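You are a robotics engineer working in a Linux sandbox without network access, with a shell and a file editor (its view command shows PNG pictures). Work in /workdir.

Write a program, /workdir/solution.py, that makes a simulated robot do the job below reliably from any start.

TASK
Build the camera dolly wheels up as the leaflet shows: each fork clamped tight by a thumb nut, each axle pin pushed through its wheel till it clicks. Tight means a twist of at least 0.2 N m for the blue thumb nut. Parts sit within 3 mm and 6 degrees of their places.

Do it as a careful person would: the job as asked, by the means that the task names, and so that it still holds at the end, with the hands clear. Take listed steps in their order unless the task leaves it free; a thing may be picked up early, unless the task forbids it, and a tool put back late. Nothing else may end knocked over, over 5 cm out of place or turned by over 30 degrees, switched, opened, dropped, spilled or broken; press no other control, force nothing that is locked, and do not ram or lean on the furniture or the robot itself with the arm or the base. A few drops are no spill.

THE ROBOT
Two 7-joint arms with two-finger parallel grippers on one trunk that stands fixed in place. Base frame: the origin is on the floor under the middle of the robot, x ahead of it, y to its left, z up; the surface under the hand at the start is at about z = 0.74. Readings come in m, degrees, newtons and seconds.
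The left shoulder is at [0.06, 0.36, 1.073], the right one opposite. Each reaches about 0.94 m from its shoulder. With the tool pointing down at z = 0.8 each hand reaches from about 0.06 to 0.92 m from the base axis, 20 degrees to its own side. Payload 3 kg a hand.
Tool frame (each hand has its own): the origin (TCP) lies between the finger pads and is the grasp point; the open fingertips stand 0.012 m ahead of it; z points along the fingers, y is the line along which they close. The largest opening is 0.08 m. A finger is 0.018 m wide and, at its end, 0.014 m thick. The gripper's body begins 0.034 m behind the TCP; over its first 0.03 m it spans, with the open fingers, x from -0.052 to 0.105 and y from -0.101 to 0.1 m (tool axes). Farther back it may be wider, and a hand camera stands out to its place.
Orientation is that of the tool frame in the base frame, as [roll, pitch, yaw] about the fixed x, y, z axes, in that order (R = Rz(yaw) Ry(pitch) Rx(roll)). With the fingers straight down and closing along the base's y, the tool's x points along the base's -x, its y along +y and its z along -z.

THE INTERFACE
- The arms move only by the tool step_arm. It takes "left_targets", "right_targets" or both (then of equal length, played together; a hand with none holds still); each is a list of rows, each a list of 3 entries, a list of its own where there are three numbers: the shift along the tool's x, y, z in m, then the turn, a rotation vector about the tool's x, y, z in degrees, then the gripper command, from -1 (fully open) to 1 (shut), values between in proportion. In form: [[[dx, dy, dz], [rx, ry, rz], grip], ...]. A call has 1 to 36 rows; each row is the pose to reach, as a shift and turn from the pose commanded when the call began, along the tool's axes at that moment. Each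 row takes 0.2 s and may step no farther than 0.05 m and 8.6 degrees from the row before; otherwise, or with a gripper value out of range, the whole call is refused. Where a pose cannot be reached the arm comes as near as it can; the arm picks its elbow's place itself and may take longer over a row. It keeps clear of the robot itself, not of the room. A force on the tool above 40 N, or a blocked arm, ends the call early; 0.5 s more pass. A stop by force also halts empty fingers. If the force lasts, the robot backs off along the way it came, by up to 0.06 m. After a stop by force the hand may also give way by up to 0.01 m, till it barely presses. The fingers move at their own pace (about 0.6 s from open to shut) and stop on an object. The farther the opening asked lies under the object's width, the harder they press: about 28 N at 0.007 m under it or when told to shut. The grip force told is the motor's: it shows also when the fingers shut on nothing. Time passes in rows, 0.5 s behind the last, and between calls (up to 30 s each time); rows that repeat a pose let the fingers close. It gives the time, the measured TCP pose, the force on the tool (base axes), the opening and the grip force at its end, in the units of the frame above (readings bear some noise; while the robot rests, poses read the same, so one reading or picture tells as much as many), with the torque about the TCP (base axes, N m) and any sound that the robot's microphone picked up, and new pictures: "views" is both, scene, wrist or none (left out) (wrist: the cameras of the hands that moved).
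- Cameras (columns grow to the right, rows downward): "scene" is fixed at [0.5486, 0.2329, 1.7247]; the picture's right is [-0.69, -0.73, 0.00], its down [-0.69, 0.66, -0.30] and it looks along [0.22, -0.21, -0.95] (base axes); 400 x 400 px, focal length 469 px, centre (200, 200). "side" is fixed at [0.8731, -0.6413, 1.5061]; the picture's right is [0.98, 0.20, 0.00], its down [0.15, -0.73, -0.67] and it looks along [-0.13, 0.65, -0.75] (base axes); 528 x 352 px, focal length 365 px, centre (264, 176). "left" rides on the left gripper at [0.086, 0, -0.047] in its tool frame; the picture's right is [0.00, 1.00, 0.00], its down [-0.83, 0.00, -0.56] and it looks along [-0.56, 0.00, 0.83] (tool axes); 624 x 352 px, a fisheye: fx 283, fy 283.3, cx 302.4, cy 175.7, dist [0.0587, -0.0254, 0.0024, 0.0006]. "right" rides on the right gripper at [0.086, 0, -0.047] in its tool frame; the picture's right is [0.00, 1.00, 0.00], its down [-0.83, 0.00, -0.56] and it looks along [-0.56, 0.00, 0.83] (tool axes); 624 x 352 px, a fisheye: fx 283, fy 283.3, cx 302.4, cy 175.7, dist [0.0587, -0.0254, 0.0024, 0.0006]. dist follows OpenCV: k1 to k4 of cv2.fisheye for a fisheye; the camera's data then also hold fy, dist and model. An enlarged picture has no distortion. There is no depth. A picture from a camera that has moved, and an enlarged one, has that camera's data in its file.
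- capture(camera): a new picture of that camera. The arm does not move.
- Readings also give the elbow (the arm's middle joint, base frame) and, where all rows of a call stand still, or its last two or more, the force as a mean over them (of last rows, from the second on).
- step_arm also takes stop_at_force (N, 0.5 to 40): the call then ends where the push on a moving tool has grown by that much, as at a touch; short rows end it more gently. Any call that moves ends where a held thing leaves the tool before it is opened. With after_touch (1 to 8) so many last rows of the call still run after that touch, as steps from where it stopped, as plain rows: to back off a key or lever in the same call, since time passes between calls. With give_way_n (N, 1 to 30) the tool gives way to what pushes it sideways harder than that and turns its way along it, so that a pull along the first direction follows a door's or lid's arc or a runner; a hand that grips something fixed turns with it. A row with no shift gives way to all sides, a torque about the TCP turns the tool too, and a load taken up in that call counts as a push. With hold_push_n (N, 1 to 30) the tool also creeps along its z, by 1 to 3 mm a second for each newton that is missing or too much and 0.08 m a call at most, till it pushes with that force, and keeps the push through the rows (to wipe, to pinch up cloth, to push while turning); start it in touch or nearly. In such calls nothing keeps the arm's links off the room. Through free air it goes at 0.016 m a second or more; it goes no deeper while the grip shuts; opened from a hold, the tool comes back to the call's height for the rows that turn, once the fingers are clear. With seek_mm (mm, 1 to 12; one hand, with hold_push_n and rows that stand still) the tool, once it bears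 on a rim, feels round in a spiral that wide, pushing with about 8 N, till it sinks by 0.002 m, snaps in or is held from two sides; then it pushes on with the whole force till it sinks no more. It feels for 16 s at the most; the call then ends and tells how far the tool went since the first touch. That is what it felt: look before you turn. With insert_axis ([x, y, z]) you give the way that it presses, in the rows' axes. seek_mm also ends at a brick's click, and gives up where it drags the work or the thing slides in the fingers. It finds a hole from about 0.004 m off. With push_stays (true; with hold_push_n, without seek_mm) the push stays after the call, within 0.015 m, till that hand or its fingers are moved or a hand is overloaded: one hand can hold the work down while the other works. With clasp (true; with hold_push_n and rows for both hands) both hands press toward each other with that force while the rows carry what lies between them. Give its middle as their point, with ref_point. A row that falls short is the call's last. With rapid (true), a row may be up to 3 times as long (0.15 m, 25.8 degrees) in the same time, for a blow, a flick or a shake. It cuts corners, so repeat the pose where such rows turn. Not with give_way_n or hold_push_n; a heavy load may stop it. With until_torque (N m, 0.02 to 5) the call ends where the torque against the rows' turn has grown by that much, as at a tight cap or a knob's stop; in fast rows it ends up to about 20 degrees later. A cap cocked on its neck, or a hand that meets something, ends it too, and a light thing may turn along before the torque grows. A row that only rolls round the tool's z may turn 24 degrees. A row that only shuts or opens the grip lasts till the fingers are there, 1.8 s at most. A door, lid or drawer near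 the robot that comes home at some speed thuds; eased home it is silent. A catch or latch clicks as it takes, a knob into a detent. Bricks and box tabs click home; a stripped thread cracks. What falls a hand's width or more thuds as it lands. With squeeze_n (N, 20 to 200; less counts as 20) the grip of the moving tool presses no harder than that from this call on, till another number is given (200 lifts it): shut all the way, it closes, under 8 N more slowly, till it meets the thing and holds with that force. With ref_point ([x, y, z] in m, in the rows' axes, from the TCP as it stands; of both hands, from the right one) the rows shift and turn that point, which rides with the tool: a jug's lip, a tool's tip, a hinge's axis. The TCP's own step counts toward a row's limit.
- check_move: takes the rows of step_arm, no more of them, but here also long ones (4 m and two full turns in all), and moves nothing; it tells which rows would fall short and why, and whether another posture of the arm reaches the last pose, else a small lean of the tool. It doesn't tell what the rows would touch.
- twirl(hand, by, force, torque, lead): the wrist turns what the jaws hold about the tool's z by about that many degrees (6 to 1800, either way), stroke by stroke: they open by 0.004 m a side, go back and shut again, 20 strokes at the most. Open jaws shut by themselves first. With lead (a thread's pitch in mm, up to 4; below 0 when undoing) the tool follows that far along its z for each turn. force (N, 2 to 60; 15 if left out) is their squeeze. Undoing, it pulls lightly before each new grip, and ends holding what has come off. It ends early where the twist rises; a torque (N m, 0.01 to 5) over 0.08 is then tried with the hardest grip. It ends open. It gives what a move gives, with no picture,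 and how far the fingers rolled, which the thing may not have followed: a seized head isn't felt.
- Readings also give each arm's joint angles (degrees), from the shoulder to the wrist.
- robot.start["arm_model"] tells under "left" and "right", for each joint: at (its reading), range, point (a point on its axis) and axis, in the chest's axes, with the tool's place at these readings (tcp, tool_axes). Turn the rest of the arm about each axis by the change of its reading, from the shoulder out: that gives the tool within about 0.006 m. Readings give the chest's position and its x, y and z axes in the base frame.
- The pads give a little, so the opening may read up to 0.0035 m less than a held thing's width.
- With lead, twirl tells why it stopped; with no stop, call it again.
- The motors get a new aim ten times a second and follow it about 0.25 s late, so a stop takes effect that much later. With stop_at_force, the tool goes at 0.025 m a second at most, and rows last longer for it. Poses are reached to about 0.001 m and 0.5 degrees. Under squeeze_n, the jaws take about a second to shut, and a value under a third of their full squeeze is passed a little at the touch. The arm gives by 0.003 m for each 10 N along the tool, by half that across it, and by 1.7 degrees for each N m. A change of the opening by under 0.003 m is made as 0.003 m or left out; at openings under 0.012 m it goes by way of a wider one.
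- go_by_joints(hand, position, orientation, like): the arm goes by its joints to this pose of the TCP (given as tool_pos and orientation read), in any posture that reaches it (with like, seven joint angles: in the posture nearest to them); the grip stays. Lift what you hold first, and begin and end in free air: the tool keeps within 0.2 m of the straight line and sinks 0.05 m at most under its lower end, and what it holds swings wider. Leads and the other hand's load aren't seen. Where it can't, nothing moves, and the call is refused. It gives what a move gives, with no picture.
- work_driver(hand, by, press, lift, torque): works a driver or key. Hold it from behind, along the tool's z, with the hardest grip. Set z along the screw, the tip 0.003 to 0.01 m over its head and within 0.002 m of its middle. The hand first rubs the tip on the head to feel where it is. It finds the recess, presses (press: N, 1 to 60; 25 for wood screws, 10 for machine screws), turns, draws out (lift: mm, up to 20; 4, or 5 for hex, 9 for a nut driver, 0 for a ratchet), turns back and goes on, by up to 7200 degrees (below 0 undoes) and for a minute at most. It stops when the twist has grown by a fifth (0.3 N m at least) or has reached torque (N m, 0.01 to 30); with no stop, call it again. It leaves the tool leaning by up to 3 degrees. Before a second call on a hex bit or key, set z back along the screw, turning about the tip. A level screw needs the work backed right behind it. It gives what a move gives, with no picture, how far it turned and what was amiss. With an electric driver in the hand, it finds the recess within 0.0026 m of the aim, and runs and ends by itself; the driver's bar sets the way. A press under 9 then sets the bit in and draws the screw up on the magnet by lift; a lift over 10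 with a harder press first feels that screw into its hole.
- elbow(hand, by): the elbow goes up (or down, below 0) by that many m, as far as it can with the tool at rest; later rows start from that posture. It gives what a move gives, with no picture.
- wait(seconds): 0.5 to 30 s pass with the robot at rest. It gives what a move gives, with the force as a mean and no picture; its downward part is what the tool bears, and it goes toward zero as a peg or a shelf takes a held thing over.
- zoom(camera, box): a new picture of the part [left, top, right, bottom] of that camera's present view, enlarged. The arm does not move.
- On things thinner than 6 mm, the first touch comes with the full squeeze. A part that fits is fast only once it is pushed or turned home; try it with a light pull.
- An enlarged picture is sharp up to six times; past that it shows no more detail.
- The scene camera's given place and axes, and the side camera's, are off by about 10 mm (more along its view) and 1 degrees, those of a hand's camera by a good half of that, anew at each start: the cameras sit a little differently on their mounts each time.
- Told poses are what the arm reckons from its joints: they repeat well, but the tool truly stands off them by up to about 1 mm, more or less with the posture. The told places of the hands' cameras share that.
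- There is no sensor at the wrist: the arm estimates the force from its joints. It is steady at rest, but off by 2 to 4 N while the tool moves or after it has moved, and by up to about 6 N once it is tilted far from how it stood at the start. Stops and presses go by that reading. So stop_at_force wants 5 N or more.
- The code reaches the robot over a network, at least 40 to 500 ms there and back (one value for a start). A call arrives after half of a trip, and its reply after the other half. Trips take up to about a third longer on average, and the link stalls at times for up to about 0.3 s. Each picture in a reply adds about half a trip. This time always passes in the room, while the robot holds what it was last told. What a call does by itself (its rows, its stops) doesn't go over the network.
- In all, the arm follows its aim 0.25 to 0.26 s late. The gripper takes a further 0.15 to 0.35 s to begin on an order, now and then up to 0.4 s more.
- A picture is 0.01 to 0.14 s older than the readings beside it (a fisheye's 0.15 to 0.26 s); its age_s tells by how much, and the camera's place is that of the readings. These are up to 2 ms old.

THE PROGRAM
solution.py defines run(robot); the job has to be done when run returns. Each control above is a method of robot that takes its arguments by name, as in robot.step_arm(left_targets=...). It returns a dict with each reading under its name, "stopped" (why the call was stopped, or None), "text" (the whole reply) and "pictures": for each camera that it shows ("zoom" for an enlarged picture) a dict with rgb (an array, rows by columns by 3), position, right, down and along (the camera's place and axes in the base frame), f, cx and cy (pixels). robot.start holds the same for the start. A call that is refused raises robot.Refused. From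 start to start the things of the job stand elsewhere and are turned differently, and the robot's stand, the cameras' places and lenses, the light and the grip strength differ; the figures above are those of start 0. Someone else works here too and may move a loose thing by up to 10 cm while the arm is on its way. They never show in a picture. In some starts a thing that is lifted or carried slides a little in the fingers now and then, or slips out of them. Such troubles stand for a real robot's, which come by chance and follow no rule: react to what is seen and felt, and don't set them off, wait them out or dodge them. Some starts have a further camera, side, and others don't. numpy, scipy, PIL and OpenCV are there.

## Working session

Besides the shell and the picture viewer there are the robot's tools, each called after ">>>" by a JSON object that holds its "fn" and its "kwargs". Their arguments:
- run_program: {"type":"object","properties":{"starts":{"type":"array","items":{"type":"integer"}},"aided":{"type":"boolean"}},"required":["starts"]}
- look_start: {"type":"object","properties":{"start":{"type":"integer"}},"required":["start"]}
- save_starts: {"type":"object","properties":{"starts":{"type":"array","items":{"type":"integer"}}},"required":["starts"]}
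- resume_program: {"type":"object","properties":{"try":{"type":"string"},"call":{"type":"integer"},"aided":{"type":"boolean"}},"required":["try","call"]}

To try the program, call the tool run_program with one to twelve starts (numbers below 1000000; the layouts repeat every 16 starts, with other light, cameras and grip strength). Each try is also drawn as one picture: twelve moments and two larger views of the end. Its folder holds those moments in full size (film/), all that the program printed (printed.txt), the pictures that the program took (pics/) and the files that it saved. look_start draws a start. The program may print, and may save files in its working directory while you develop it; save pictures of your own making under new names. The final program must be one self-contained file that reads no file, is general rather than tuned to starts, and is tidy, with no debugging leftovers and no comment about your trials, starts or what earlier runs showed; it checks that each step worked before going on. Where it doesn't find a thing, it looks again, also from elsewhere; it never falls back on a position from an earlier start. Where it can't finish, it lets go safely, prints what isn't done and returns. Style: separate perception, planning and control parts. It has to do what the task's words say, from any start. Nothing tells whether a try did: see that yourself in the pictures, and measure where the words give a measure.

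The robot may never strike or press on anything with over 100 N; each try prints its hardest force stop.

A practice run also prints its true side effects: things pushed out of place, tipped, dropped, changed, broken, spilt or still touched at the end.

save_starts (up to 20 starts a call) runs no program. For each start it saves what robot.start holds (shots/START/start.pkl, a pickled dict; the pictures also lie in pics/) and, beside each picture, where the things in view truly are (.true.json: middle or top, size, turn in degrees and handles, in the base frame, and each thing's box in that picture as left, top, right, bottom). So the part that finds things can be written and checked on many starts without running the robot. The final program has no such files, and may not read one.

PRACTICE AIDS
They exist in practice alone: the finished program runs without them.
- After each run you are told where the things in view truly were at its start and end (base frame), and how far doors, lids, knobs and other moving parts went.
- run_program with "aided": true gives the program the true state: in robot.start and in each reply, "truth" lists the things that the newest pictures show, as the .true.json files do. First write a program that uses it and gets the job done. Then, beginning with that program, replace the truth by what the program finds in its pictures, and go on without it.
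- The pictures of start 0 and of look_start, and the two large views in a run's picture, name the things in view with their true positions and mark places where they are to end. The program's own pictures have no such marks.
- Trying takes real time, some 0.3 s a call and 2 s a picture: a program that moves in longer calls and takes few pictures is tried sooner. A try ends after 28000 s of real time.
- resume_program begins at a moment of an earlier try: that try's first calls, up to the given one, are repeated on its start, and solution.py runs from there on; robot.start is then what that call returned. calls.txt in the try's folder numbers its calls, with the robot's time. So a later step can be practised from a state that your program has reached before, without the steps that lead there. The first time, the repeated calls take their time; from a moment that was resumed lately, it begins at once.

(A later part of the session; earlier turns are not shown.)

```bash
cd /workdir; cat src/50_lookout.py src/60_job.py
```

```text
# ----------------------------------------------------------------------------------------------
# The job: looking
# ----------------------------------------------------------------------------------------------

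# A view is given by the hand's heading and lean, after the camera's distance or the place that it looks at.
VIEW_ANGLES = ((0, -10), (65, -5), (-30, 0), (135, -8), (25, 12))
CALIBRATION_VIEWS = ((150, 0, 0), (240, 90, -25), (150, 180, 0), (170, 100, 10), (200, 20, -25))
LEAST_SIDES = 4
OVERVIEWS = ((745, 0, 0, -14), (700, 50, 60, -8), (790, -40, -35, -5))
STATIONS = {"left": (270.0, 20.0), "right": (-330.0, -80.0)}
SWEEP = [np.array([x, y, TABLE_Z]) for x in (650, 830) for y in range(-420, 421, 140)]
FOUND = 0.5
HOLE_SEEN = 0.36

# The axis along which each kind of part goes to its seat, and how far from it the part may still be.
WAYS = {"nut": (Z, 9), "wheel": (Z, 4), "pin": (X, 30)}


class Lookout:
    """Takes the hands' cameras about and keeps the bench up to date with what they show."""

    def __init__(self, arms, bench):
        self.arms, self.bench = arms, bench
        self.active = arms[0]
        self.angles = deque(VIEW_ANGLES)

    def use(self, arm):
        """Clears the table for one arm."""
        if arm is not self.active:
            self.active.park()
        self.active = arm
        return arm

    def look_down(self, point, distance, radius):
        """A view of a spot, each time from another side, by the hand in use if that one gets there."""
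        others = [arm for arm in self.arms if arm is not self.active and not self.active.load]
        self.angles.rotate(-1)
        for arm, angles in itertools.product([self.active] + others, self.angles):
            tool = arm.aimed(point, distance, *angles)
            if arm.reach.allows(tool) and arm.reach.sign * tool[1, 3] > -190:
                if not arm.load:
                    arm.preshape(FULL_OPENING)
                self.use(arm).travel(tool)
                return arm.look(point, radius)
        return None

    def overview(self, arm, variant):
        """Wide views of an arm's half of the table, from the outside inward."""
        x, aside, heading, lean = OVERVIEWS[variant % len(OVERVIEWS)]
        views = []
        for y in STATIONS[arm.side]:
            point = np.array([x, y + aside * arm.reach.sign, TABLE_Z])
            self.use(arm).travel(arm.aimed(point, 340, heading, lean))
            views.append(arm.look(point, 200))
        return views

    def calibrate(self, arm, fork):
        """Finds how the hand's camera is mounted, from a fork seen from several sides."""
        sightings, misfit = [], 0.0
        for side in CALIBRATION_VIEWS:
            point = middle("fork", fork)
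            tool = arm.aimed(point, *side)
            if misfit <= 0.6 and arm.reach.allows(tool):
                arm.travel(tool)
                view = arm.look(point, 65)
                score, seen = relocate(view, SHAPES["fork"], fork, point, FREE, slack=26)
                if score >= FOUND:
                    sightings = reconciled(sightings + [(view, seen)])
                    arm.mount, fork, misfit = solve_mount(sightings)
        return len(sightings) >= LEAST_SIDES and misfit <= 0.6

    def calibration_forks(self, arm, views):
        """The forks in these views, those first that the arm's camera can see from the most sides."""
        def sides(fork):
            return sum(arm.reach.allows(arm.aimed(middle("fork", fork), *side)) for side in CALIBRATION_VIEWS)

        found = [(sides(fork) + score, fork) for view in views for score, fork in detect(view, "fork", LEVEL, 3)
                 if score >= FOUND and sides(fork) >= LEAST_SIDES]
        return [fork for _, fork in leaders(found, 3, partial(overlap, "fork"))]

    def calibrated_overview(self, arm):
        """Calibrates an arm's camera; all the wide views that were taken for it."""
        views = []
        for variant in range(6):
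            with suppress(Mishap):
                views += self.overview(arm, variant)
                forks = self.calibration_forks(arm, views[-2:])
                if forks and self.calibrate(arm, forks[variant % len(forks)]):
                    for view in views:
                        view.remount(arm.mount)
                    return views
            arm.mount = NOMINAL_MOUNT
        raise Mishap(f"the {arm.side} camera could not be calibrated")

    def survey(self):
        """Calibrates both cameras and finds the deck and the loose parts."""
        for arm in self.arms[::-1]:
            arm.park()
        views = [view for arm in self.arms for view in self.calibrated_overview(arm)]
        if not any(self.note_deck(view, FOUND) for view in views[::-2]):
            self.find_deck()
        for kind in STEPS:
            found = [entry for view in views for entry in detect(view, kind) if entry[0] >= SEEN]
            for _, part in leaders(found, len(self.bench.sites), partial(overlap, kind)):
                self.bench.note(kind, at_rest(kind, part))

    def note_deck(self, view, least):
        """Notes the deck's pose if the view bears it out well enough, with what is mounted on it."""
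        bench, shape = self.bench, self.bench.assembly()
        starts = [] if bench.deck is None else [bench.deck]
        before = yaw_of(bench.deck) if starts else 90
        for _, deck in detect(view, "deck", count=2):
            starts.append(at_rest("deck", deck) @ pose(yaw=180 * (abs(wrapped(yaw_of(deck) - before)) > 90)))
        score, deck = best_of((relocate(view, shape, start, start[:3, 3], slack=25) for start in starts), (0, None))
        if score >= least:
            bench.deck = at_rest("deck", deck)
        return score >= least

    def find_deck(self):
        """Looks for the deck where it was, then from farther off and to either side."""
        point = np.array([770.0, -30.0, TABLE_Z]) if self.bench.deck is None else self.bench.deck[:3, 3]
        for distance, aside in ((320, 0), (340, 0), (400, 0), (380, -110), (380, 110)):
            view = self.look_down(point + aside * Y, distance, 220)
            if view and self.note_deck(view, GLIMPSED):
                return
        raise Mishap("the deck was not found")

    def strays_near(self, kind, spot):
        """The scored poses of parts of a kind near a spot that are not known yet."""
        bench, point = self.bench, np.r_[np.clip(spot[:2], (610, -440), (880, 440)), TABLE_Z + 15]
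        view = self.look_down(point, 230, 135)
        found = detect_stray(view, kind, bench.things(), point) if view else []
        return [(score - 0.06 * bench.letdowns(kind, part), part) for score, part in found
                if not bench.knows(kind, part)]

    def search(self, kind, spots):
        """Looks for a missing part near these spots, then all over the table; whether it was found."""
        bench = self.bench
        for spot in spots + sorted(SWEEP, key=lambda place: np.linalg.norm(place - spots[0])):
            score, part = first = best_of(self.strays_near(kind, spot), (0, None))
            if SEEN <= score < CERTAIN:
                others = self.strays_near(kind, middle(kind, part))
                again = [entry for entry in others if entry[0] >= SEEN and overlap(kind, entry[1], part)]
                score, part = best_of(again + [first] if again else others, (0, None))
            if score >= FOUND:
                site = bench.site_holding(kind, part)
                if site:
                    site.begun = True
                else:
                    bench.note(kind, part)
                return True
        return False

    def refind(self, arm, kind, part):
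        """The pose of a loose part from close by."""
        bench, shape, point = self.bench, SHAPES[kind], middle(kind, part)
        bench.forget(kind, part, gone=True)
        view = arm.look(point, RADII[kind] + 20).behind(bench.things())
        score, seen = relocate(view, shape, part, point) if is_at_rest(kind, part) else (0, part)
        if score < PLAIN:
            free_score, free = relocate(view, shape, part, point, FREE)
            score, seen = (free_score, free) if free_score > score + 0.1 else (score, seen)
        if score < (SEEN if shows_colour(view, kind, seen) else CERTAIN):
            bench.vanished.append((kind, part))
            raise Mishap(f"a {kind} is no longer where it was")
        bench.note(kind, seen)
        return seen

    def locate_site(self, view, site):
        """Renews the deck's pose from a close view of one of its sites; whether the view shows that."""
        bench, seat = self.bench, self.bench.seat(site)
        view = view.behind([(kind, frame) for kind, frame in bench.mounted() if not np.allclose(frame, seat)])
        if site.parts:
            score, fork = relocate(view, SHAPES["fork"], seat, seat[:3, 3])
            deck, least = fork @ inverse(site.offset), SEEN
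        else:
            (score, deck), least = relocate(view, site.landmarks, bench.deck, seat[:3, 3]), GLIMPSED
        if score >= least:
            stud = np.r_[apply(deck, site.offset[:3, 3])[:2], TABLE_Z + DECK_TOP]
            bench.deck = pose(stud, yaw_of(deck)) @ pose(-site.offset[:3, 3])
        return score >= least

    def locate_load_and_site(self, arm, site):
        """Renews the grip on the held part and the pose of the site below; whether that was seen."""
        kind, part = arm.load.kind, arm.tool @ inverse(arm.load.grip)
        view = arm.look((apply(self.bench.seat(site), (30, 0, 10)) + middle(kind, part)) / 2, 78)
        score, part = held_pose(view, kind, part)
        if score < GLIMPSED or abs(arm.width - arm.load.width) > 3:
            raise Mishap(f"the {kind} does not sit in the fingers")
        arm.load = arm.load._replace(grip=inverse(part) @ arm.tool)
        if not self.locate_site(view.behind([(kind, part)]), site):
            return False
        if kind == "pin" and not shows_colour(view, "wheel", self.bench.seat(site, "wheel")):
            site.parts.pop()
            raise Mishap(f"the wheel is gone from the {site.name} site")
        return True

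    def pin_has_entered(self, arm, site):
        """Whether the fork's hole is seen round the held pin, so that this has not pushed the fork along."""
        pin, wheel = arm.tool @ inverse(arm.load.grip), self.bench.seat(site, "wheel")
        view = arm.look(wheel[:3, 3], 60).behind([("pin", pin), ("wheel", wheel)])
        return along_its_way(view, "hole", self.bench.seat(site), -X, 2)[0] >= HOLE_SEEN

    def inspect(self, arm, site, kind):
        """Looks down on a site for the part that was set on; the step by which it lies from its seat."""
        bench = self.bench
        tools = [(abs(heading), bench.seat(site) @ tool_pose((35, -15 * np.sign(heading), 95), heading))
                 for heading in (90, -90, 60, -60)]
        tools.sort(key=lambda entry: (-entry[0], abs(arm.reach.roll(entry[1]) - arm.reach.roll(arm.tool))))
        sightings = []
        for tool in filter(arm.reach.allows, (tool for _, tool in tools)):
            arm.travel(tool)
            view, seat, score = arm.look(apply(bench.seat(site), (40, 0, 22)), 70), bench.seat(site, kind), 0
            if kind == "fork":
                score, fork = relocate(view.behind(bench.mounted()), SHAPES[kind], seat, seat[:3, 3], FREE)
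                step = difference(seat, fork)
            elif self.locate_site(view.behind([(kind, seat)]), site):
                score, step = along_its_way(view.behind(bench.mounted()), kind, bench.seat(site, kind), *WAYS[kind])
            if score >= SEEN:
                sightings.append((score, step))
            if score >= PLAIN or len(sightings) == 2:
                break
        if not sightings:
            raise Mishap(f"no {kind} is seen at the {site.name} site")
        return best_of(sightings)[1]


# ----------------------------------------------------------------------------------------------
# The job: handling
# ----------------------------------------------------------------------------------------------

HOVER_CHANGES = ((0, 0, 0), (-6, 14, -8), (6, -14, -16), (0, 0, -25))
NUT_GRIP_Z = 21.0
NUT_OPENING = WIDTHS["nut"] + 8
STROKE_ADVANCE = THREAD_PITCH * 10 * BRISK_ROLL / 360
TIGHT_NM = 0.2
FIRM_GRIP_N = 36.0
PIN_STANDOUT = 14.0
PIN_PUSH_N = 15.0


class Fitter:
    """Takes parts up and mounts them."""

    def __init__(self, lookout):
        self.lookout, self.bench = lookout, lookout.bench

    @contextmanager
    def trying(self, tool):
        """Remembers a pose of the hand if it leads to a mishap, so that another is chosen next."""
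        try:
            yield
        except Mishap:
            self.bench.failed_poses.append(tool)
            raise

    def hover_over(self, arm, grasp):
        self.lookout.use(arm).preshape(grasp.width + GAPE)
        with self.trying(grasp.tool):
            arm.travel(grasp.tool @ pose(-LOOK_HEIGHT * Z))

    def grab(self, arm, tool, width, name):
        """Goes down round a thing and shuts the fingers on it."""
        arm.move(tool @ pose(-28 * Z))
        if arm.feel(tool) > 3 and arm.feel(tool) > 3:
            raise Mishap(f"the fingers met something on the way to a {name}")
        arm.jaws(0)
        if abs(arm.width - width) > 4:
            raise Mishap(f"the fingers missed a {name}")

    def seize(self, arm, kind, part, choices):
        """Grips a loose part by the best of the grasps that a function lists for its pose; the pose and the grasp."""
        grasp = cheapest(choices(part))
        for _ in range(3):
            self.hover_over(arm, grasp)
            part = self.lookout.refind(arm, kind, part)
            planned, grasp = grasp, cheapest(choices(part))
            if not grasp:
                raise Mishap(f"a {kind} cannot be grasped as it lies")
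            if within(planned.tool, grasp.tool, 10.0, 20.0):
                break
        else:
            self.hover_over(arm, grasp)
        with self.trying(grasp.tool):
            self.grab(arm, grasp.tool, grasp.width, kind)
        return part, grasp

    def take(self, arm, kind, part, choices):
        part, grasp = self.seize(arm, kind, part, choices)
        self.bench.forget(kind, part)
        arm.load = Load(kind, grasp.grip @ pose(difference(grasp.tool, arm.tool)[:3] * (1, 0, 1)), grasp.width)
        arm.lift(32)

    def lay_down(self, arm):
        """Lays the held part on a free spot of the table."""
        bench, kind = self.bench, arm.load.kind
        users = [own_arm(bench.deck, site, self.lookout.arms) for site in bench.sites if kind not in site.parts]
        place = spare_place(bench, arm, users or [arm])
        if not place:
            raise Mishap(f"there is no room to lay a {kind} down")
        with self.trying(place[1]):
            arm.travel(shifted(place[1], 25 * Z))
        arm.feel(shifted(place[1], -4 * Z))
        arm.let_go()

    def bring(self, arm, site):
        """Carries the held part near its site and looks at both; the tool's pose that would seat the part."""
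        bench, kind = self.bench, arm.load.kind
        for attempt, change in enumerate(HOVER_CHANGES):
            placing = cheapest(placings(arm.reach, kind, bench.seat(site, kind), arm.load.grip))
            if not placing:
                raise Mishap(f"the {site.name} site is out of reach")
            spin = pose(yaw=placing[1])
            arm.travel(bench.seat(site, kind) @ spin @ arm.load.grip @ pose(np.add(HOVERS[kind], change)))
            if self.lookout.locate_load_and_site(arm, site):
                tool = bench.seat(site, kind) @ spin @ arm.load.grip
                if lean_of(tool) > 12:
                    raise Mishap(f"the {kind} has swung in the fingers")
                return tool
            if attempt % 2 == 0:
                self.lookout.find_deck()
        if site.parts == ["fork"]:
            site.parts.pop()
        raise Mishap(f"the {site.name} site was not seen")

    def set_down(self, arm, site, rest, start, allowance, seek=False):
        """Lowers the held part from a height over where it is to rest till it bears there."""
        for _ in range(3):
            tool = shifted(self.bring(arm, site), rest * Z)
            arm.move(shifted(tool, (start + 6) * Z))
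            arm.move(shifted(tool, start * Z))
            arm.feel(shifted(tool, -4 * Z))
            if seek and arm.tool[2, 3] - tool[2, 3] > allowance:
                arm.seek()
            if arm.tool[2, 3] - tool[2, 3] <= allowance:
                return
            arm.lift(tool[2, 3] + start + 6 - arm.tool[2, 3])
        raise Mishap(f"the {arm.load.kind} does not go into its seat at the {site.name} site")

    def place_fork(self, arm, site):
        self.set_down(arm, site, 0, STUD_HEIGHT + 2, 1.8, seek=True)

    def finish_fork(self, arm, site):
        step = np.abs(self.lookout.inspect(arm, site, "fork"))
        if step[2] > 2 or step[3:5].max() > 2.5 or step[:2].max() > 12 or step[5] > 8:
            raise Mishap(f"the fork is not seated at the {site.name} site")

    def place_nut(self, arm, site):
        """Sets the nut on its stud and starts it on the thread."""
        self.set_down(arm, site, STUD_HEIGHT - NUT_SEAT_Z, 3, 1.8)
        stud, start = pose(self.bench.seat(site)[:3, 3]), shifted(arm.tool, -1.5 * Z)
        turns = [pose(-THREAD_PITCH * angle / 360 * Z, -angle) for angle in np.arange(0, max(arm.roll_left(1), 1), 7.5)]
        arm.follow([stud @ step @ inverse(stud) @ start for step in turns])

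    def finish_nut(self, arm, site):
        """Screws the nut down till its twist has been felt and it is seen on its seat."""
        felt = False
        for rounds in range(4):
            height = self.lookout.inspect(arm, site, "nut")[2]
            if height < 1.5 and (felt or rounds > 1):
                if not felt:
                    print(f"The nut at the {site.name} site is as tight as the pads get it; its twist was not felt.")
                return
            self.grab_nut(arm, site)
            felt = self.screw_nut(arm, height)
            arm.lift(40)
        raise Mishap(f"the nut at the {site.name} site does not get down to its seat")

    def grab_nut(self, arm, site):
        """Takes hold of the nut on its stud, with the wrist wound back."""
        place = apply(self.bench.seat(site, "nut"), NUT_GRIP_Z * Z)
        tool = tool_pose(place, arm.reach.middle_heading(pose(place)) + ROLL_SPAN - 5)
        arm.preshape(NUT_OPENING + 1)
        arm.travel(tool @ pose(-32 * Z))
        self.grab(arm, tool, WIDTHS["nut"], "nut")

    def screw_nut(self, arm, height):
        """Runs the nut down from a height and tightens it; whether it then withstands the twist that is asked for.

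        The pads slip on a seated nut and each stroke takes it a little farther, so a weak grip needs more of them.
        The torque reading is noisy, so only two strokes in a row that end at their very start count as proof.
        """
        strokes = (height + 1) / STROKE_ADVANCE + 2 + max(0.0, FIRM_GRIP_N - arm.squeeze) / 3
        for _ in range(int(np.ceil(strokes))):
            self.turn_nut(arm)
        withstood = 0
        for _ in range(6):
            withstood = withstood + 1 if self.turn_nut(arm, until_torque=TIGHT_NM) < BRISK_ROLL else 0
            if withstood == 2:
                return True
        return False

    def turn_nut(self, arm, **limit):
        """One stroke of the wrist with the nut between the fingers, and back with them open; its angle."""
        arm.jaws(0)
        if abs(arm.width - WIDTHS["nut"]) > 4:
            raise Mishap("the fingers lost a nut")
        angle = arm.spin(1, **limit)
        arm.jaws(NUT_OPENING)
        arm.spin(-1)
        return angle

    def place_wheel(self, arm, site):
        self.set_down(arm, site, 0, FORK_TOP + WHEEL_RADIUS - AXLE_Z + 2, 5)

    def finish_wheel(self, arm, site):
        if np.abs(self.lookout.inspect(arm, site, "wheel")[:3]).max() > 3:
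            raise Mishap(f"the wheel does not lie in its fork at the {site.name} site")

    def place_pin(self, arm, site):
        """Pushes the pin into fork and wheel from outside, as far as it slides freely.

        A pin that misses the hole shoves the deck, so a deep push that has moved nothing also proves the aim.
        """
        last_deep = None
        for _ in range(4):
            tool, outward = self.bring(arm, site), self.bench.seat(site)[:3, 0]
            proven = last_deep is not None and within(last_deep, tool, 6.5, 4.0)
            start = shifted(tool, (PIN_SHAFT + 10) * outward)
            arm.move(shifted(start, 45 * Z), start)
            arm.move(shifted(tool, (PIN_SHAFT + 3) * outward))
            deep = arm.feel(shifted(tool, PIN_STANDOUT * outward), PIN_PUSH_N) < 6
            if deep and (proven or self.lookout.pin_has_entered(arm, site)):
                return
            last_deep = tool if deep else None
            arm.move(start, shifted(start, 45 * Z), stride=15.0)
        raise Mishap(f"the pin does not go into the fork at the {site.name} site")

    def finish_pin(self, arm, site):
        """Presses the pin on till its click has been heard and its head is seen against the fork."""
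        clicks = arm.clicks
        for rounds in range(5):
            step = self.lookout.inspect(arm, site, "pin")
            if step[0] < 1.0 and (arm.clicks > clicks or rounds > 1):
                if arm.clicks == clicks:
                    print(f"The pin at the {site.name} site is as far in as it goes; its click was not heard.")
                return
            if step[2] < -2.0:
                self.level_pin(arm, site, step)
            else:
                self.squeeze_pin(arm, site, step[0])
        raise Mishap(f"the pin at the {site.name} site does not click home")

    def level_pin(self, arm, site, step):
        """Takes hold of a pin that hangs by its tip, levels it and pushes it farther in."""
        seat, grip = self.bench.seat(site, "pin"), GRIPS["pin"][0]
        arm.preshape(WIDTHS["pin"] + GAPE)
        arm.travel(nudged(seat, step) @ grip @ pose(-LOOK_HEIGHT * Z))
        self.grab(arm, nudged(seat, step) @ grip, WIDTHS["pin"], "pin")
        arm.move(seat @ pose(step[0] * X) @ grip, stride=3.0)
        arm.feel(seat @ pose(PIN_STANDOUT * X) @ grip, PIN_PUSH_N)
        arm.let_go()

    def squeeze_pin(self, arm, site, proud):
        """Presses a pin home between one finger on its head and one behind the fork."""
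        seat = self.bench.seat(site)
        tool = seat @ pin_clamp(proud, 90 * np.sign(wrapped(heading_of(arm.tool) - yaw_of(seat))))
        arm.jaws(FULL_OPENING)
        arm.move(shifted(tool, 25 * Z))
        if arm.feel(tool) > 3 and arm.feel(tool) > 3:
            raise Mishap("the fingers met something on the way to a pin")
        arm.preshape(0)
        arm.follow([shifted(arm.tool, -share * proud / 2 * seat[:3, 0]) for share in (0, 0, 0.3, 0.6, 1, 1, 1, 1)])
        arm.jaws(0)
        arm.let_go()

    def draw_deck(self, pull):
        """Pulls the deck over the table by one of its studs or forks."""
        bench, arm, site = self.bench, self.lookout.use(pull.arm), pull.site
        arm.preshape(pull.width + GAPE + 3)
        arm.travel(bench.seat(site) @ pull.grip @ pose(-LOOK_HEIGHT * Z))
        if not self.lookout.locate_site(arm.look(apply(bench.seat(site), (25, 0, 10)), 75), site):
            raise Mishap("the deck is no longer where it was")
        self.grab(arm, bench.seat(site) @ pull.grip, pull.width, "stud")
        arm.move(shifted(arm.tool, pull.shift + 2 * unit(pull.shift)), stride=10.0)
        bench.deck = dragged(bench.deck, site, pull.shift)[-1]
        arm.let_go()
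        self.lookout.find_deck()

    def draw_rack(self, arm, pin):
        """Pulls a rack a little nearer by a pin that lies in its notch."""
        pin, _ = self.seize(arm, "pin", pin, partial(mounting_grasps, self.bench, arm.reach, "pin"))
        shift = -RACK_PULL * np.sign(pin[0, 1]) * pin[:3, 1]
        self.bench.note_rack_pull(pin, shift)
        arm.move(shifted(arm.tool, shift), stride=5.0)
        arm.let_go()


# ----------------------------------------------------------------------------------------------
# The job: the leaflet's steps in order
# ----------------------------------------------------------------------------------------------

PATIENCE = 16


class Job:
    def __init__(self, robot):
        self.arms = [Arm(robot, side) for side in ("left", "right")]
        self.bench = Bench()
        self.lookout = Lookout(self.arms, self.bench)
        self.fitter = Fitter(self.lookout)
        self.spots = [np.array([750.0, 0.0, TABLE_Z])]

    def note_spots(self):
        """Notes where the hand in use has just been, as the likeliest places of a part that goes missing."""
        here, before = (tool[:3, 3] for tool in (self.lookout.active.tool, self.lookout.active.came_from))
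        self.spots = [here + min(50, np.linalg.norm(before - here)) * unit(before - here), here, (here + before) / 2]

    def mount(self, arm, kind, part, site):
        def choices(frame):
            return grasps_for(self.bench, arm.reach, kind, site, mounting_grasps(self.bench, arm.reach, kind, frame))

        self.fitter.take(arm, kind, part, choices)
        getattr(self.fitter, "place_" + kind)(arm, site)
        arm.let_go()
        self.finish(arm, kind, site)

    def finish(self, arm, kind, site):
        site.begun = False
        getattr(self.fitter, "finish_" + kind)(self.lookout.use(arm), site)
        site.parts.append(kind)

    def shift(self, kind, parts):
        """Lays one of these parts down again: upright, out of the way and within reach."""
        plan = next_shift(self.bench, self.arms, kind, parts)
        if not plan:
            raise Mishap(f"no {kind} can be grasped")
        _, arm, part = plan
        self.fitter.take(arm, kind, part, partial(any_grasps, self.bench, arm.reach, kind))
        self.fitter.lay_down(arm)
        self.note_spots()

    def make_way(self, kind):
        """Draws the deck nearer if no site that is due is within reach, else lays a part down better."""
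        bench, arms = self.bench, self.arms
        if least_excess(bench.deck, bench.due(kind), arms) > -2 * REACH_DOUBT:
            pull = next_pull(bench, arms, kind)
            if not pull:
                raise Mishap("the deck cannot be drawn within reach")
            if pull.in_the_way:
                self.shift(pull.in_the_way[0][0], [pull.in_the_way[0][1]])
            else:
                self.fitter.draw_deck(pull)
        else:
            awkward = [part for part in bench.loose[kind]
                       if not any(mounting_grasps(bench, arm.reach, kind, part) for arm in arms)]
            self.shift(kind, awkward or bench.loose[kind])

    def advance(self):
        """Does the one thing that is next; false if a part is nowhere to be found."""
        bench = self.bench
        for kind in filter(bench.lacks, STEPS):
            return self.lookout.search(kind, self.spots) or self.lookout.search(kind, self.spots)
        kind = next(filter(bench.due, STEPS))
        begun = [site for site in bench.due(kind) if site.begun]
        if begun:
            self.finish(own_arm(bench.deck, begun[0], self.arms), kind, begun[0])
        elif pull := next_rack_pull(bench, self.arms, kind):
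            self.fitter.draw_rack(*pull[1:])
        elif move := next_move(bench, self.arms, kind, self.lookout.active):
            self.mount(move[1], kind, *move[2:])
        else:
            self.make_way(kind)
        return True

    def free_hand(self):
        """Lays down or lets go what the hand in use holds, and raises it."""
        arm = self.lookout.active
        if arm.load:
            arm.lift(max(0.0, CLEAR_Z + arm.hang(arm.tool) - arm.tool[2, 3]))
            self.fitter.lay_down(arm)
            self.note_spots()
        elif arm.squeeze > 5 and arm.width > 4:
            arm.let_go()
        elif arm.tool[2, 3] < CLEAR_Z + 20:
            arm.move(arm.tool @ pose(-30 * Z), stride=15.0)

    def build(self):
        """Works through the steps for as long as it gets on."""
        shaken, most, idle = False, 0, 0
        while any(map(self.bench.due, STEPS)) and idle < PATIENCE:
            try:
                if shaken:
                    self.free_hand()
                    self.lookout.find_deck()
                shaken = False
                if not self.advance():
                    return
            except Mishap as mishap:
                print(f"Looking again: {mishap}.")
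                if not shaken:
                    self.note_spots()
                shaken = True
            count = len(self.bench.mounted())
            most, idle = max(most, count), 0 if count > most else idle + 1

    def withdraw(self):
        for action in (self.free_hand, self.lookout.active.park):
            try:
                action()
            except Mishap as mishap:
                print(f"While withdrawing, {mishap}.")


def run(robot):
    job = Job(robot)
    try:
        job.lookout.survey()
        job.build()
    except Mishap as mishap:
        print(f"Giving up: {mishap}.")
    job.withdraw()
    for site in job.bench.sites:
        missing = [kind for kind in STEPS if kind not in site.parts]
        if missing:
            print(f"Not done at the {site.name} site: {', '.join(missing)}.")
```

```bash
cd /workdir; cat src/00_head.py src/30_planning.py src/32_grasps.py
```

```text
"""Builds the camera dolly wheels up: forks, thumb nuts, wheels, axle pins, in the leaflet's order.

Lengths are in mm and angles in degrees; a pose is a 4 x 4 matrix in the robot's base frame.
The parts of this file: geometry, part shapes, perception, planning, control and the job itself.
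"""
import copy
import itertools
import re
from collections import deque, namedtuple
from contextlib import contextmanager, suppress
from functools import partial

import cv2
import numpy as np
from scipy.optimize import least_squares
from scipy.spatial.transform import Rotation

# ----------------------------------------------------------------------------------------------
# Geometry
# ----------------------------------------------------------------------------------------------

X, Y, Z = np.eye(3)


def pose(place=(0, 0, 0), yaw=0.0, rotation=None):
    result = np.eye(4)
    c, s = np.cos(np.radians(yaw)), np.sin(np.radians(yaw))
    result[:3, :3] = [[c, -s, 0], [s, c, 0], [0, 0, 1]] if rotation is None else rotation
    result[:3, 3] = place
    return result


def turn(vector):
    """The pose that turns by a rotation vector."""
    return pose(rotation=cv2.Rodrigues(np.radians(np.asarray(vector, float)))[0])


def inverse(frame):
    return pose(-frame[:3, :3].T @ frame[:3, 3], rotation=frame[:3, :3].T)


def apply(frame, points):
    return np.asarray(points, float) @ frame[:3, :3].T + frame[:3, 3]


def shifted(frame, shift):
    """The pose moved along the base's axes."""
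    return pose(shift) @ frame


def nudged(frame, step):
    """The pose moved by three shifts and three turns along its own axes."""
    return frame @ pose(step[:3]) @ turn(step[3:])


def difference(start, end):
    """The step that nudges one pose into the other."""
    between = inverse(start) @ end
    return np.r_[between[:3, 3], Rotation.from_matrix(between[:3, :3]).as_rotvec(degrees=True)]


def within(first, second, distance, angle):
    step = difference(first, second)
    return np.linalg.norm(step[:3]) < distance and np.linalg.norm(step[3:]) < angle


def bearing(vector):
    return np.degrees(np.arctan2(vector[1], vector[0]))


def yaw_of(frame):
    return bearing(frame[:3, 0])


def wrapped(angle):
    return (angle + 180.0) % 360.0 - 180.0


def unit(vectors):
    return vectors / (np.linalg.norm(vectors, axis=-1, keepdims=True) + 1e-12)


def best_of(scored, default=None):
    """The entry whose first item is the highest."""
    return max(scored, key=lambda entry: entry[0], default=default)


def cheapest(costed):
    """The entry whose first item is the lowest, if there is any."""
    return min(costed, key=lambda entry: entry[0], default=None)


def tool_pose(place, heading, lean=0.0):
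    """Fingers down, the hand's camera looking along the heading; lean tips the fingers that way."""
    return pose(place, heading) @ turn((0, -lean, 0)) @ pose(rotation=np.diag([-1.0, 1.0, -1.0]))


def heading_of(tool):
    return bearing(tool[:3, 1]) - 90.0


def lean_of(tool):
    """The angle between the fingers and straight down."""
    return np.degrees(np.arccos(np.clip(-tool[2, 2], -1, 1)))


# ----------------------------------------------------------------------------------------------
# Planning: what the arms reach and what is known of the table
# ----------------------------------------------------------------------------------------------

SHOULDER = (60.0, 360.0, 1073.0)
WRIST_BACK = 207.0
WRIST_ASIDE = 88.0
ARM_SPAN = 703.0
ROLL_MIDDLE = -45.0
ROLL_SPAN = 150.0
MOST_INWARD = 26.0

STEPS = ("fork", "nut", "wheel", "pin")
SEATS = {"fork": pose(), "nut": pose((0, 0, NUT_SEAT_Z)), "wheel": pose((SLOT_X, 0, AXLE_Z)),
         "pin": pose((WALLS[-1], 0, AXLE_Z))}

# The room that a rack takes round a part that it holds: along x, along y, and its height.
RACKS = {"wheel": ((-28, 28), (-34, 34), 22), "pin": ((-62, 46), (-30, 30), 0)}
RACK_LENGTH = 140.0


def share_rack(first, second):
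    return np.linalg.norm(first[:3, 3] - second[:3, 3]) < RACK_LENGTH


class Reach:
    """Which tool poses an arm can take, and lines between them that keep its wrist in range."""

    def __init__(self, sign):
        self.sign = sign
        self.shoulder = np.array(SHOULDER) * (1, sign, 1)

    def excess(self, tool):
        """By how much a pose lies too far out; negative if it is within reach."""
        offset = tool[:3, 3] - WRIST_BACK * tool[:3, 2] - self.shoulder
        along = offset @ tool[:3, 2]
        return np.hypot(along, np.linalg.norm(offset - along * tool[:3, 2]) - WRIST_ASIDE) - ARM_SPAN

    def middle_heading(self, tool):
        return bearing(tool[:3, 3] - self.shoulder) + self.sign * ROLL_MIDDLE

    def roll(self, tool):
        """The wrist's roll from the middle of its range, counted like a heading."""
        return wrapped(heading_of(tool) - self.middle_heading(tool))

    def twist(self, tool):
        """How far the hand is turned from looking straight out from the shoulder."""
        return abs(self.roll(tool) + self.sign * ROLL_MIDDLE)

    def allows(self, *tools):
        for tool in tools:
            outward, sideways, _ = np.degrees(tool[:3, 2] @ pose(yaw=bearing(tool[:3, 3] - self.shoulder))[:3, :3])
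            if self.excess(tool) > 0 or outward < -MOST_INWARD or abs(self.roll(tool)) > ROLL_SPAN - abs(sideways):
                return False
        return True

    def path(self, corners, stride):
        """Poses along lines through the corners, bent inward where reach ends, in steps that the robot takes."""
        poses = []
        for start, end in zip(corners[:-1], corners[1:]):
            first, last = (self.middle_heading(tool) + self.roll(tool) for tool in (start, end))
            tilt_from, tilt_to = inverse(pose(start[:3, 3], first)) @ start, inverse(pose(end[:3, 3], last)) @ end
            tilt, shift = difference(tilt_from, tilt_to), end[:3, 3] - start[:3, 3]
            angle = abs(last - first) + np.linalg.norm(tilt)
            count = int(np.ceil(max(np.linalg.norm(shift) / stride, angle / 8.3) - 1e-6))
            farthest = max(0.0, self.excess(start), self.excess(end))
            for share in np.arange(1, count + 1) / max(count, 1):
                tool = pose(start[:3, 3] + share * shift, first + share * (last - first))
                tool = tool @ nudged(tilt_from, share * tilt)
                inward = unit((self.shoulder - tool[:3, 3]) * (1, 1, 0))
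                poses.append(shifted(tool, max(0.0, self.excess(tool) - farthest) * inward))
        return poses or [corners[-1]]


class Site:
    """One corner of the deck: the kinds of part mounted there, and whether the next is set on already."""

    def __init__(self, end, side):
        self.offset = pose((end * STUD_AT[0], side * STUD_AT[1], DECK_TOP), 0 if end > 0 else 180)
        self.landmarks = SHAPES["deck"].around(apply(self.offset, 25 * X), 62.0)
        self.name = ("near " if side > 0 else "far ") + ("left" if end > 0 else "right")
        self.parts = []
        self.begun = False


class Bench:
    """What is known of the things on the table."""

    def __init__(self):
        self.deck = None
        self.sites = [Site(end, side) for side in (1, -1) for end in (1, -1)]
        self.loose = {kind: [] for kind in STEPS}
        self.racked = []
        self.pulled_pins = []
        self.vanished = []
        self.failed_poses = []

    def seat(self, site, kind="fork"):
        return self.deck @ site.offset @ SEATS[kind]

    def due(self, kind):
        """The sites that are ready for a part of this kind."""
        return [site for site in self.sites if len(site.parts) == STEPS.index(kind)]

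    def lacks(self, kind):
        """Whether fewer parts of a kind are known than are still needed."""
        return len(self.loose[kind]) < sum(kind not in site.parts and not site.begun for site in self.sites)

    def mounted(self):
        return [(kind, self.seat(site, kind)) for site in self.sites for kind in site.parts]

    def assembly(self):
        """The shape of the deck with all that is mounted on it."""
        parts = [(SHAPES[kind], site.offset @ SEATS[kind]) for site in self.sites for kind in site.parts]
        return joined([(SHAPES["deck"], pose())] + parts)

    def things(self, without=None):
        """The kinds and poses of all that is known, but for one loose part."""
        loose = [(kind, part) for kind in STEPS for part in self.loose[kind] if part is not without]
        return [("deck", self.deck)] + self.mounted() + loose

    def knows(self, kind, part):
        return any(other == kind and overlap(kind, part, frame) for other, frame in self.things())

    def letdowns(self, kind, part):
        """How often a close look has not borne out a part that seemed to lie there."""
        return sum(other == kind and overlap(kind, part, frame) for other, frame in self.vanished)

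    def failures(self, tool):
        """How often the hand has come to grief at about this pose."""
        return sum(within(failed, tool, 12.0, 25.0) for failed in self.failed_poses)

    def note(self, kind, part):
        self.loose[kind].append(part)
        if kind in RACKS and is_at_rest(kind, part):
            self.racked.append((kind, part))

    def note_rack_pull(self, pin, shift):
        """Moves all that lies in this pin's rack."""
        self.pulled_pins.append(pin)
        for part in [part for _, part in self.racked if share_rack(pin, part)]:
            part[:3, 3] += shift

    def site_holding(self, kind, part):
        """The site on whose stud this nut sits or in whose fork this pin sticks, if any."""
        for site in self.due(kind) if kind in ("nut", "pin") else []:
            seat, axis = self.seat(site, kind), 2 if kind == "nut" else 0
            offset, (out, aside) = difference(seat, part)[:3], (14, 8) if kind == "nut" else (PIN_SHAFT, 13)
            if (seat[:3, axis] @ part[:3, axis] > 0.92 and -6 < offset[axis] < out
                    and np.linalg.norm(np.delete(offset, axis)) < aside):
                return site
        return None

    def forget(self, kind, part, gone=False):
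        """Strikes a loose part off the list, and the rack round it if it is gone from its place."""
        self.loose[kind] = [other for other in self.loose[kind] if other is not part]
        self.racked = [entry for entry in self.racked if not (gone and entry[1] is part)]

    def rack_points(self):
        points = [np.zeros((0, 3))]
        for kind, part in self.racked:
            xs, ys, top = RACKS[kind]
            grid = itertools.product(np.linspace(*xs, 11), np.linspace(*ys, 9), [top - REST_Z[kind]])
            points.append(apply(part, list(grid)))
        return np.vstack(points)

    def obstacles(self, without=None):
        """Points on everything but one loose part."""
        points = [apply(frame, SHAPES[kind].points) for kind, frame in self.things(without)]
        return np.vstack(points + [self.rack_points()])


# ----------------------------------------------------------------------------------------------
# Planning: grasps and moves
# ----------------------------------------------------------------------------------------------

# A grip is the tool's pose in a part's frame. These are the ones with which the parts are mounted.
GRIPS = {"fork": [tool_pose((SLOT_X, 0, 30.0), heading) for heading in (90, -90)],
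         "nut": [tool_pose((0, 0, z), 0) for z in (16.0, 18.5)],
         "wheel": [tool_pose((0, 0, 23.0), heading) for heading in (90, -90)],
         "pin": [tool_pose((PIN_HEAD / 2, 0, z), 180) for z in (6.5, 8.0)]}
WIDTHS = {"fork": 30.0, "nut": 25.0, "wheel": 18.0, "pin": 15.0}
SEAT_YAWS = {"fork": (0,), "nut": (90, -90), "wheel": (0, 180), "pin": (0,)}
HOVERS = {"fork": (-34, 0, -22), "nut": (-12, 0, -24), "wheel": (-22, 0, -42), "pin": (-35, 0, -48)}

# Where a toppled part can be pinched: the point, the line along which the fingers close, the width.
PINCHES = {"fork": [((SLOT_X, 0, z), X, 30.0) for z in (18, 30)] + [((x, 0, 2), Y, 38.0) for x in (12, 26)],
           "nut": [((0, 0, 10), Y, 25.0)],
           "wheel": [((0, 0, 12), X, 18.0), ((0, 0, 0), Y, 50.0)],
           "pin": [((PIN_HEAD / 2, 0, 0), Y, 15.0)]}

HAND_BOXES = [((-52, -101, -110), (52, 101, -34)), ((0, -35, -80), (105, 35, -34))]
GAPE = 13.0
LOOK_HEIGHT = 62.0
MOST_LEAN = 45
REACH_DOUBT = 3.0

Grasp = namedtuple("Grasp", "cost tool grip width")


def pin_clamp(proud, heading):
    """The grip on a fork with one finger behind it and one on the head of a pin that stands so proud."""
    return tool_pose(((WALLS[0] + WALLS[-1] + PIN_HEAD + proud) / 2, 0, AXLE_Z + 16), heading)


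def hand_boxes(width):
    """The room that the hand takes when it is opened for a thing of this width."""
    return np.array(gripper_shape(width + GAPE).boxes + HAND_BOXES, float)


def hand_bottom(tool, width):
    return tool[2, 3] + (hand_boxes(width) * tool[2, :3]).min(1).sum(1).min()


def clearance(tool, width, obstacles):
    """The least room between the open hand and the obstacles."""
    points = apply(inverse(tool), obstacles)
    points = points[np.abs(points).max(1) < 135]
    gaps = [np.maximum(np.maximum(low - points, points - high), 0) for low, high in hand_boxes(width)]
    return np.linalg.norm(gaps, axis=2).min(initial=25.0)


def spins(kind, part):
    """The poses of a part that cannot be told from this one."""
    if kind == "fork":
        return [part]
    axis = part[:3, 2 if kind == "nut" else 0]
    level = unit(np.cross(Z, axis) + 1e-6 * np.cross(axis, X))
    if kind == "nut":
        first = pose(part[:3, 3], rotation=np.column_stack([np.cross(level, axis), level, axis]))
        return [first @ pose(yaw=angle) for angle in range(0, 360, 15)]
    first = pose(part[:3, 3], rotation=np.column_stack([axis, level, np.cross(axis, level)]))
    near_top = np.arange(-MOST_LEAN, MOST_LEAN + 1, 2.5)
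    return [first @ turn(angle * X) for angle in (near_top if abs(axis[2]) < 0.3 else range(0, 360, 15))]


def tilt_of(kind, part):
    """How far a part is tipped from the way that it is mounted."""
    upright = part[2, 2] if kind in ("fork", "nut") else np.hypot(part[2, 1], part[2, 2])
    return np.degrees(np.arccos(np.clip(upright, -1, 1)))


def can_approach(reach, tool):
    return reach.allows(tool, tool @ pose(-LOOK_HEIGHT * Z), shifted(tool, 32 * Z))


def grasp_cost(bench, reach, tool, room):
    """What speaks against a grasp: little room, a leaning or twisted hand, and having failed before."""
    return 0.5 * max(0, 10 - room) ** 2 + lean_of(tool) / 2 + reach.twist(tool) / 30 + 40 * bench.failures(tool)


def mounting_grasps(bench, reach, kind, part):
    """The grasps of a loose part with which it can be mounted straight away."""
    obstacles, floor, width, grasps = bench.obstacles(part), lowest(kind, part), WIDTHS[kind], []
    for spun, grip in itertools.product(spins(kind, part), GRIPS[kind]):
        tool, shallow = spun @ grip, grip[2, 3] - GRIPS[kind][0][2, 3]
        if lean_of(tool) < MOST_LEAN + 1 and can_approach(reach, tool) and hand_bottom(tool, width) > floor - 1.2:
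            room = clearance(tool, width, obstacles)
            if room >= 2:
                grasps.append(Grasp(grasp_cost(bench, reach, tool, room) + 12 * shallow, tool, grip, width))
    return grasps


def laying(kind, grip, width):
    """How a held part is laid down most nearly upright: the cost, the tool's lean and its height."""
    options = []
    for lean in range(-MOST_LEAN - 10, MOST_LEAN + 1, 5):
        tool = tool_pose((0, 0, 0), 0, lean)
        part = tool @ inverse(grip)
        bottom = lowest(kind, part)
        drop = max(0.0, bottom - hand_bottom(tool, width) + 1.5)
        options.append((tilt_of(kind, part) + 3 * drop + (lean / 20) ** 2, lean, TABLE_Z - bottom + drop))
    return cheapest(options)


def pinch_poses(kind, part):
    """Tool poses that pinch a part however it lies, clear of what it lies on, each with the width."""
    floor = lowest(kind, part) + 2.0
    for spun, (point, line, width), sign in itertools.product(spins(kind, part), PINCHES[kind], (1, -1)):
        across = sign * spun[:3, :3] @ line
        if abs(across[2]) > 0.35 or (kind == "wheel" and width < 20 and spun[2, 2] < 0.995):
            continue
        down = unit(across[2] * across - Z)
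        plumb = pose(apply(spun, point), rotation=np.column_stack([np.cross(across, down), across, down]))
        for lean in (-50, -40, -30, -15, 0, 15, 25, 30, 35):
            tool = plumb @ turn(-lean * Y)
            rise = max(0.0, floor - hand_bottom(tool, width))
            if rise * abs(tool[2, 0]) < 7.5 and rise * abs(tool[2, 2]) < 10:
                yield shifted(tool, rise * Z), width


def righting_grasps(bench, reach, kind, part):
    """The grasps of a loose part with which it can be laid down elsewhere, as upright as may be."""
    obstacles, grasps = np.vstack([bench.obstacles(part), apply(part, SHAPES[kind].points)]), []
    for tool, width in pinch_poses(kind, part):
        if can_approach(reach, tool):
            grip, room = inverse(part) @ tool, clearance(tool, width, obstacles)
            cost = grasp_cost(bench, reach, tool, room) + 2 * laying(kind, grip, width)[0] + 60 * (room < 1)
            grasps.append(Grasp(cost, tool, grip, width))
    return grasps


def any_grasps(bench, reach, kind, part):
    return mounting_grasps(bench, reach, kind, part) or righting_grasps(bench, reach, kind, part)


def placings(reach, kind, seat, grip):
    """The turns of a part about the vertical with which an arm can bring it to its seat, each with a cost."""
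    options = []
    for yaw in SEAT_YAWS[kind]:
        tool = seat @ pose(yaw=yaw) @ grip
        if reach.allows(tool, tool @ pose(HOVERS[kind])):
            options.append((-reach.roll(tool) if kind == "nut" else reach.twist(tool), yaw))
    return options


def grasps_for(bench, reach, kind, site, grasps):
    """Those of the grasps with which the site is reached, even if it turns out a little farther off."""
    seat = shifted(bench.seat(site, kind), REACH_DOUBT * X)
    return [grasp for grasp in grasps if placings(reach, kind, seat, grasp.grip)]


def next_move(bench, arms, kind, active):
    """The cheapest way to mount one more part of a kind: the cost, the arm, the loose part and the site."""
    moves, midline = [], bench.deck[1, 3]
    for arm, part in itertools.product(arms, bench.loose[kind]):
        grasps, place = mounting_grasps(bench, arm.reach, kind, part), middle(kind, part)
        for site in bench.due(kind):
            grasp, seat = cheapest(grasps_for(bench, arm.reach, kind, site, grasps)), bench.seat(site)[:3, 3]
            if grasp:
                across = sum(max(0, -arm.reach.sign * (spot[1] - midline)) for spot in (place, seat))
                order = abs(place[1] - midline) if kind == "fork" else 10 * (arm is not active)
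                moves.append((grasp.cost + across + order + seat[0] / 20, arm, part, site))
    return cheapest(moves)


def next_shift(bench, arms, kind, parts):
    """The cheapest way to take up one of these parts so as to lay it down better: the cost, arm and part."""
    return cheapest((grasp.cost, arm, part) for arm, part in itertools.product(arms, parts)
                    for grasp in any_grasps(bench, arm.reach, kind, part))


def spare_place(bench, arm, users):
    """The cost and the tool's pose of laying the held part on a free spot, best where one of the users can take it."""
    kind, grip, width = arm.load
    _, lean, height = laying(kind, grip, width)
    obstacles, spots, options = bench.obstacles(), [], []
    for spot in itertools.product(range(610, 881, 30), range(-420, 421, 30), [TABLE_Z]):
        room = np.linalg.norm(obstacles[:, :2] - spot[:2], axis=1).min() - RADII[kind]
        excess = min(user.reach.excess(tool_pose(spot + 20 * Z, 0)) for user in users)
        if room > 8 and not intrusion([bench.deck], [spot], 0) and arm.reach.excess(tool_pose(spot, 0)) < 0:
            way = np.linalg.norm(spot - arm.tool[:3, 3])
            spots.append((way / 8 + max(0, 55 - room) + 2 * max(0, excess + 25) + max(0, 660 - spot[0]) / 5, spot))
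    for (cost, spot), heading in itertools.product(sorted(spots)[:15], range(0, 360, 30)):
        tool = tool_pose((0, 0, height), heading, lean)
        tool = shifted(tool, (spot - middle(kind, tool @ inverse(grip))) * (1, 1, 0))
        if can_approach(arm.reach, tool):
            cramped = 0.5 * max(0, 15 - clearance(tool, width, obstacles)) ** 2
            rolled = abs(abs(arm.reach.roll(tool)) - 75) / 15
            options.append((cost + cramped + rolled + 40 * bench.failures(tool), tool))
    options.sort(key=lambda option: option[0])
    handy = (option for option in options
             if any(mounting_grasps(bench, user.reach, kind, option[1] @ inverse(grip)) for user in users))
    return next(handy, cheapest(options))
```

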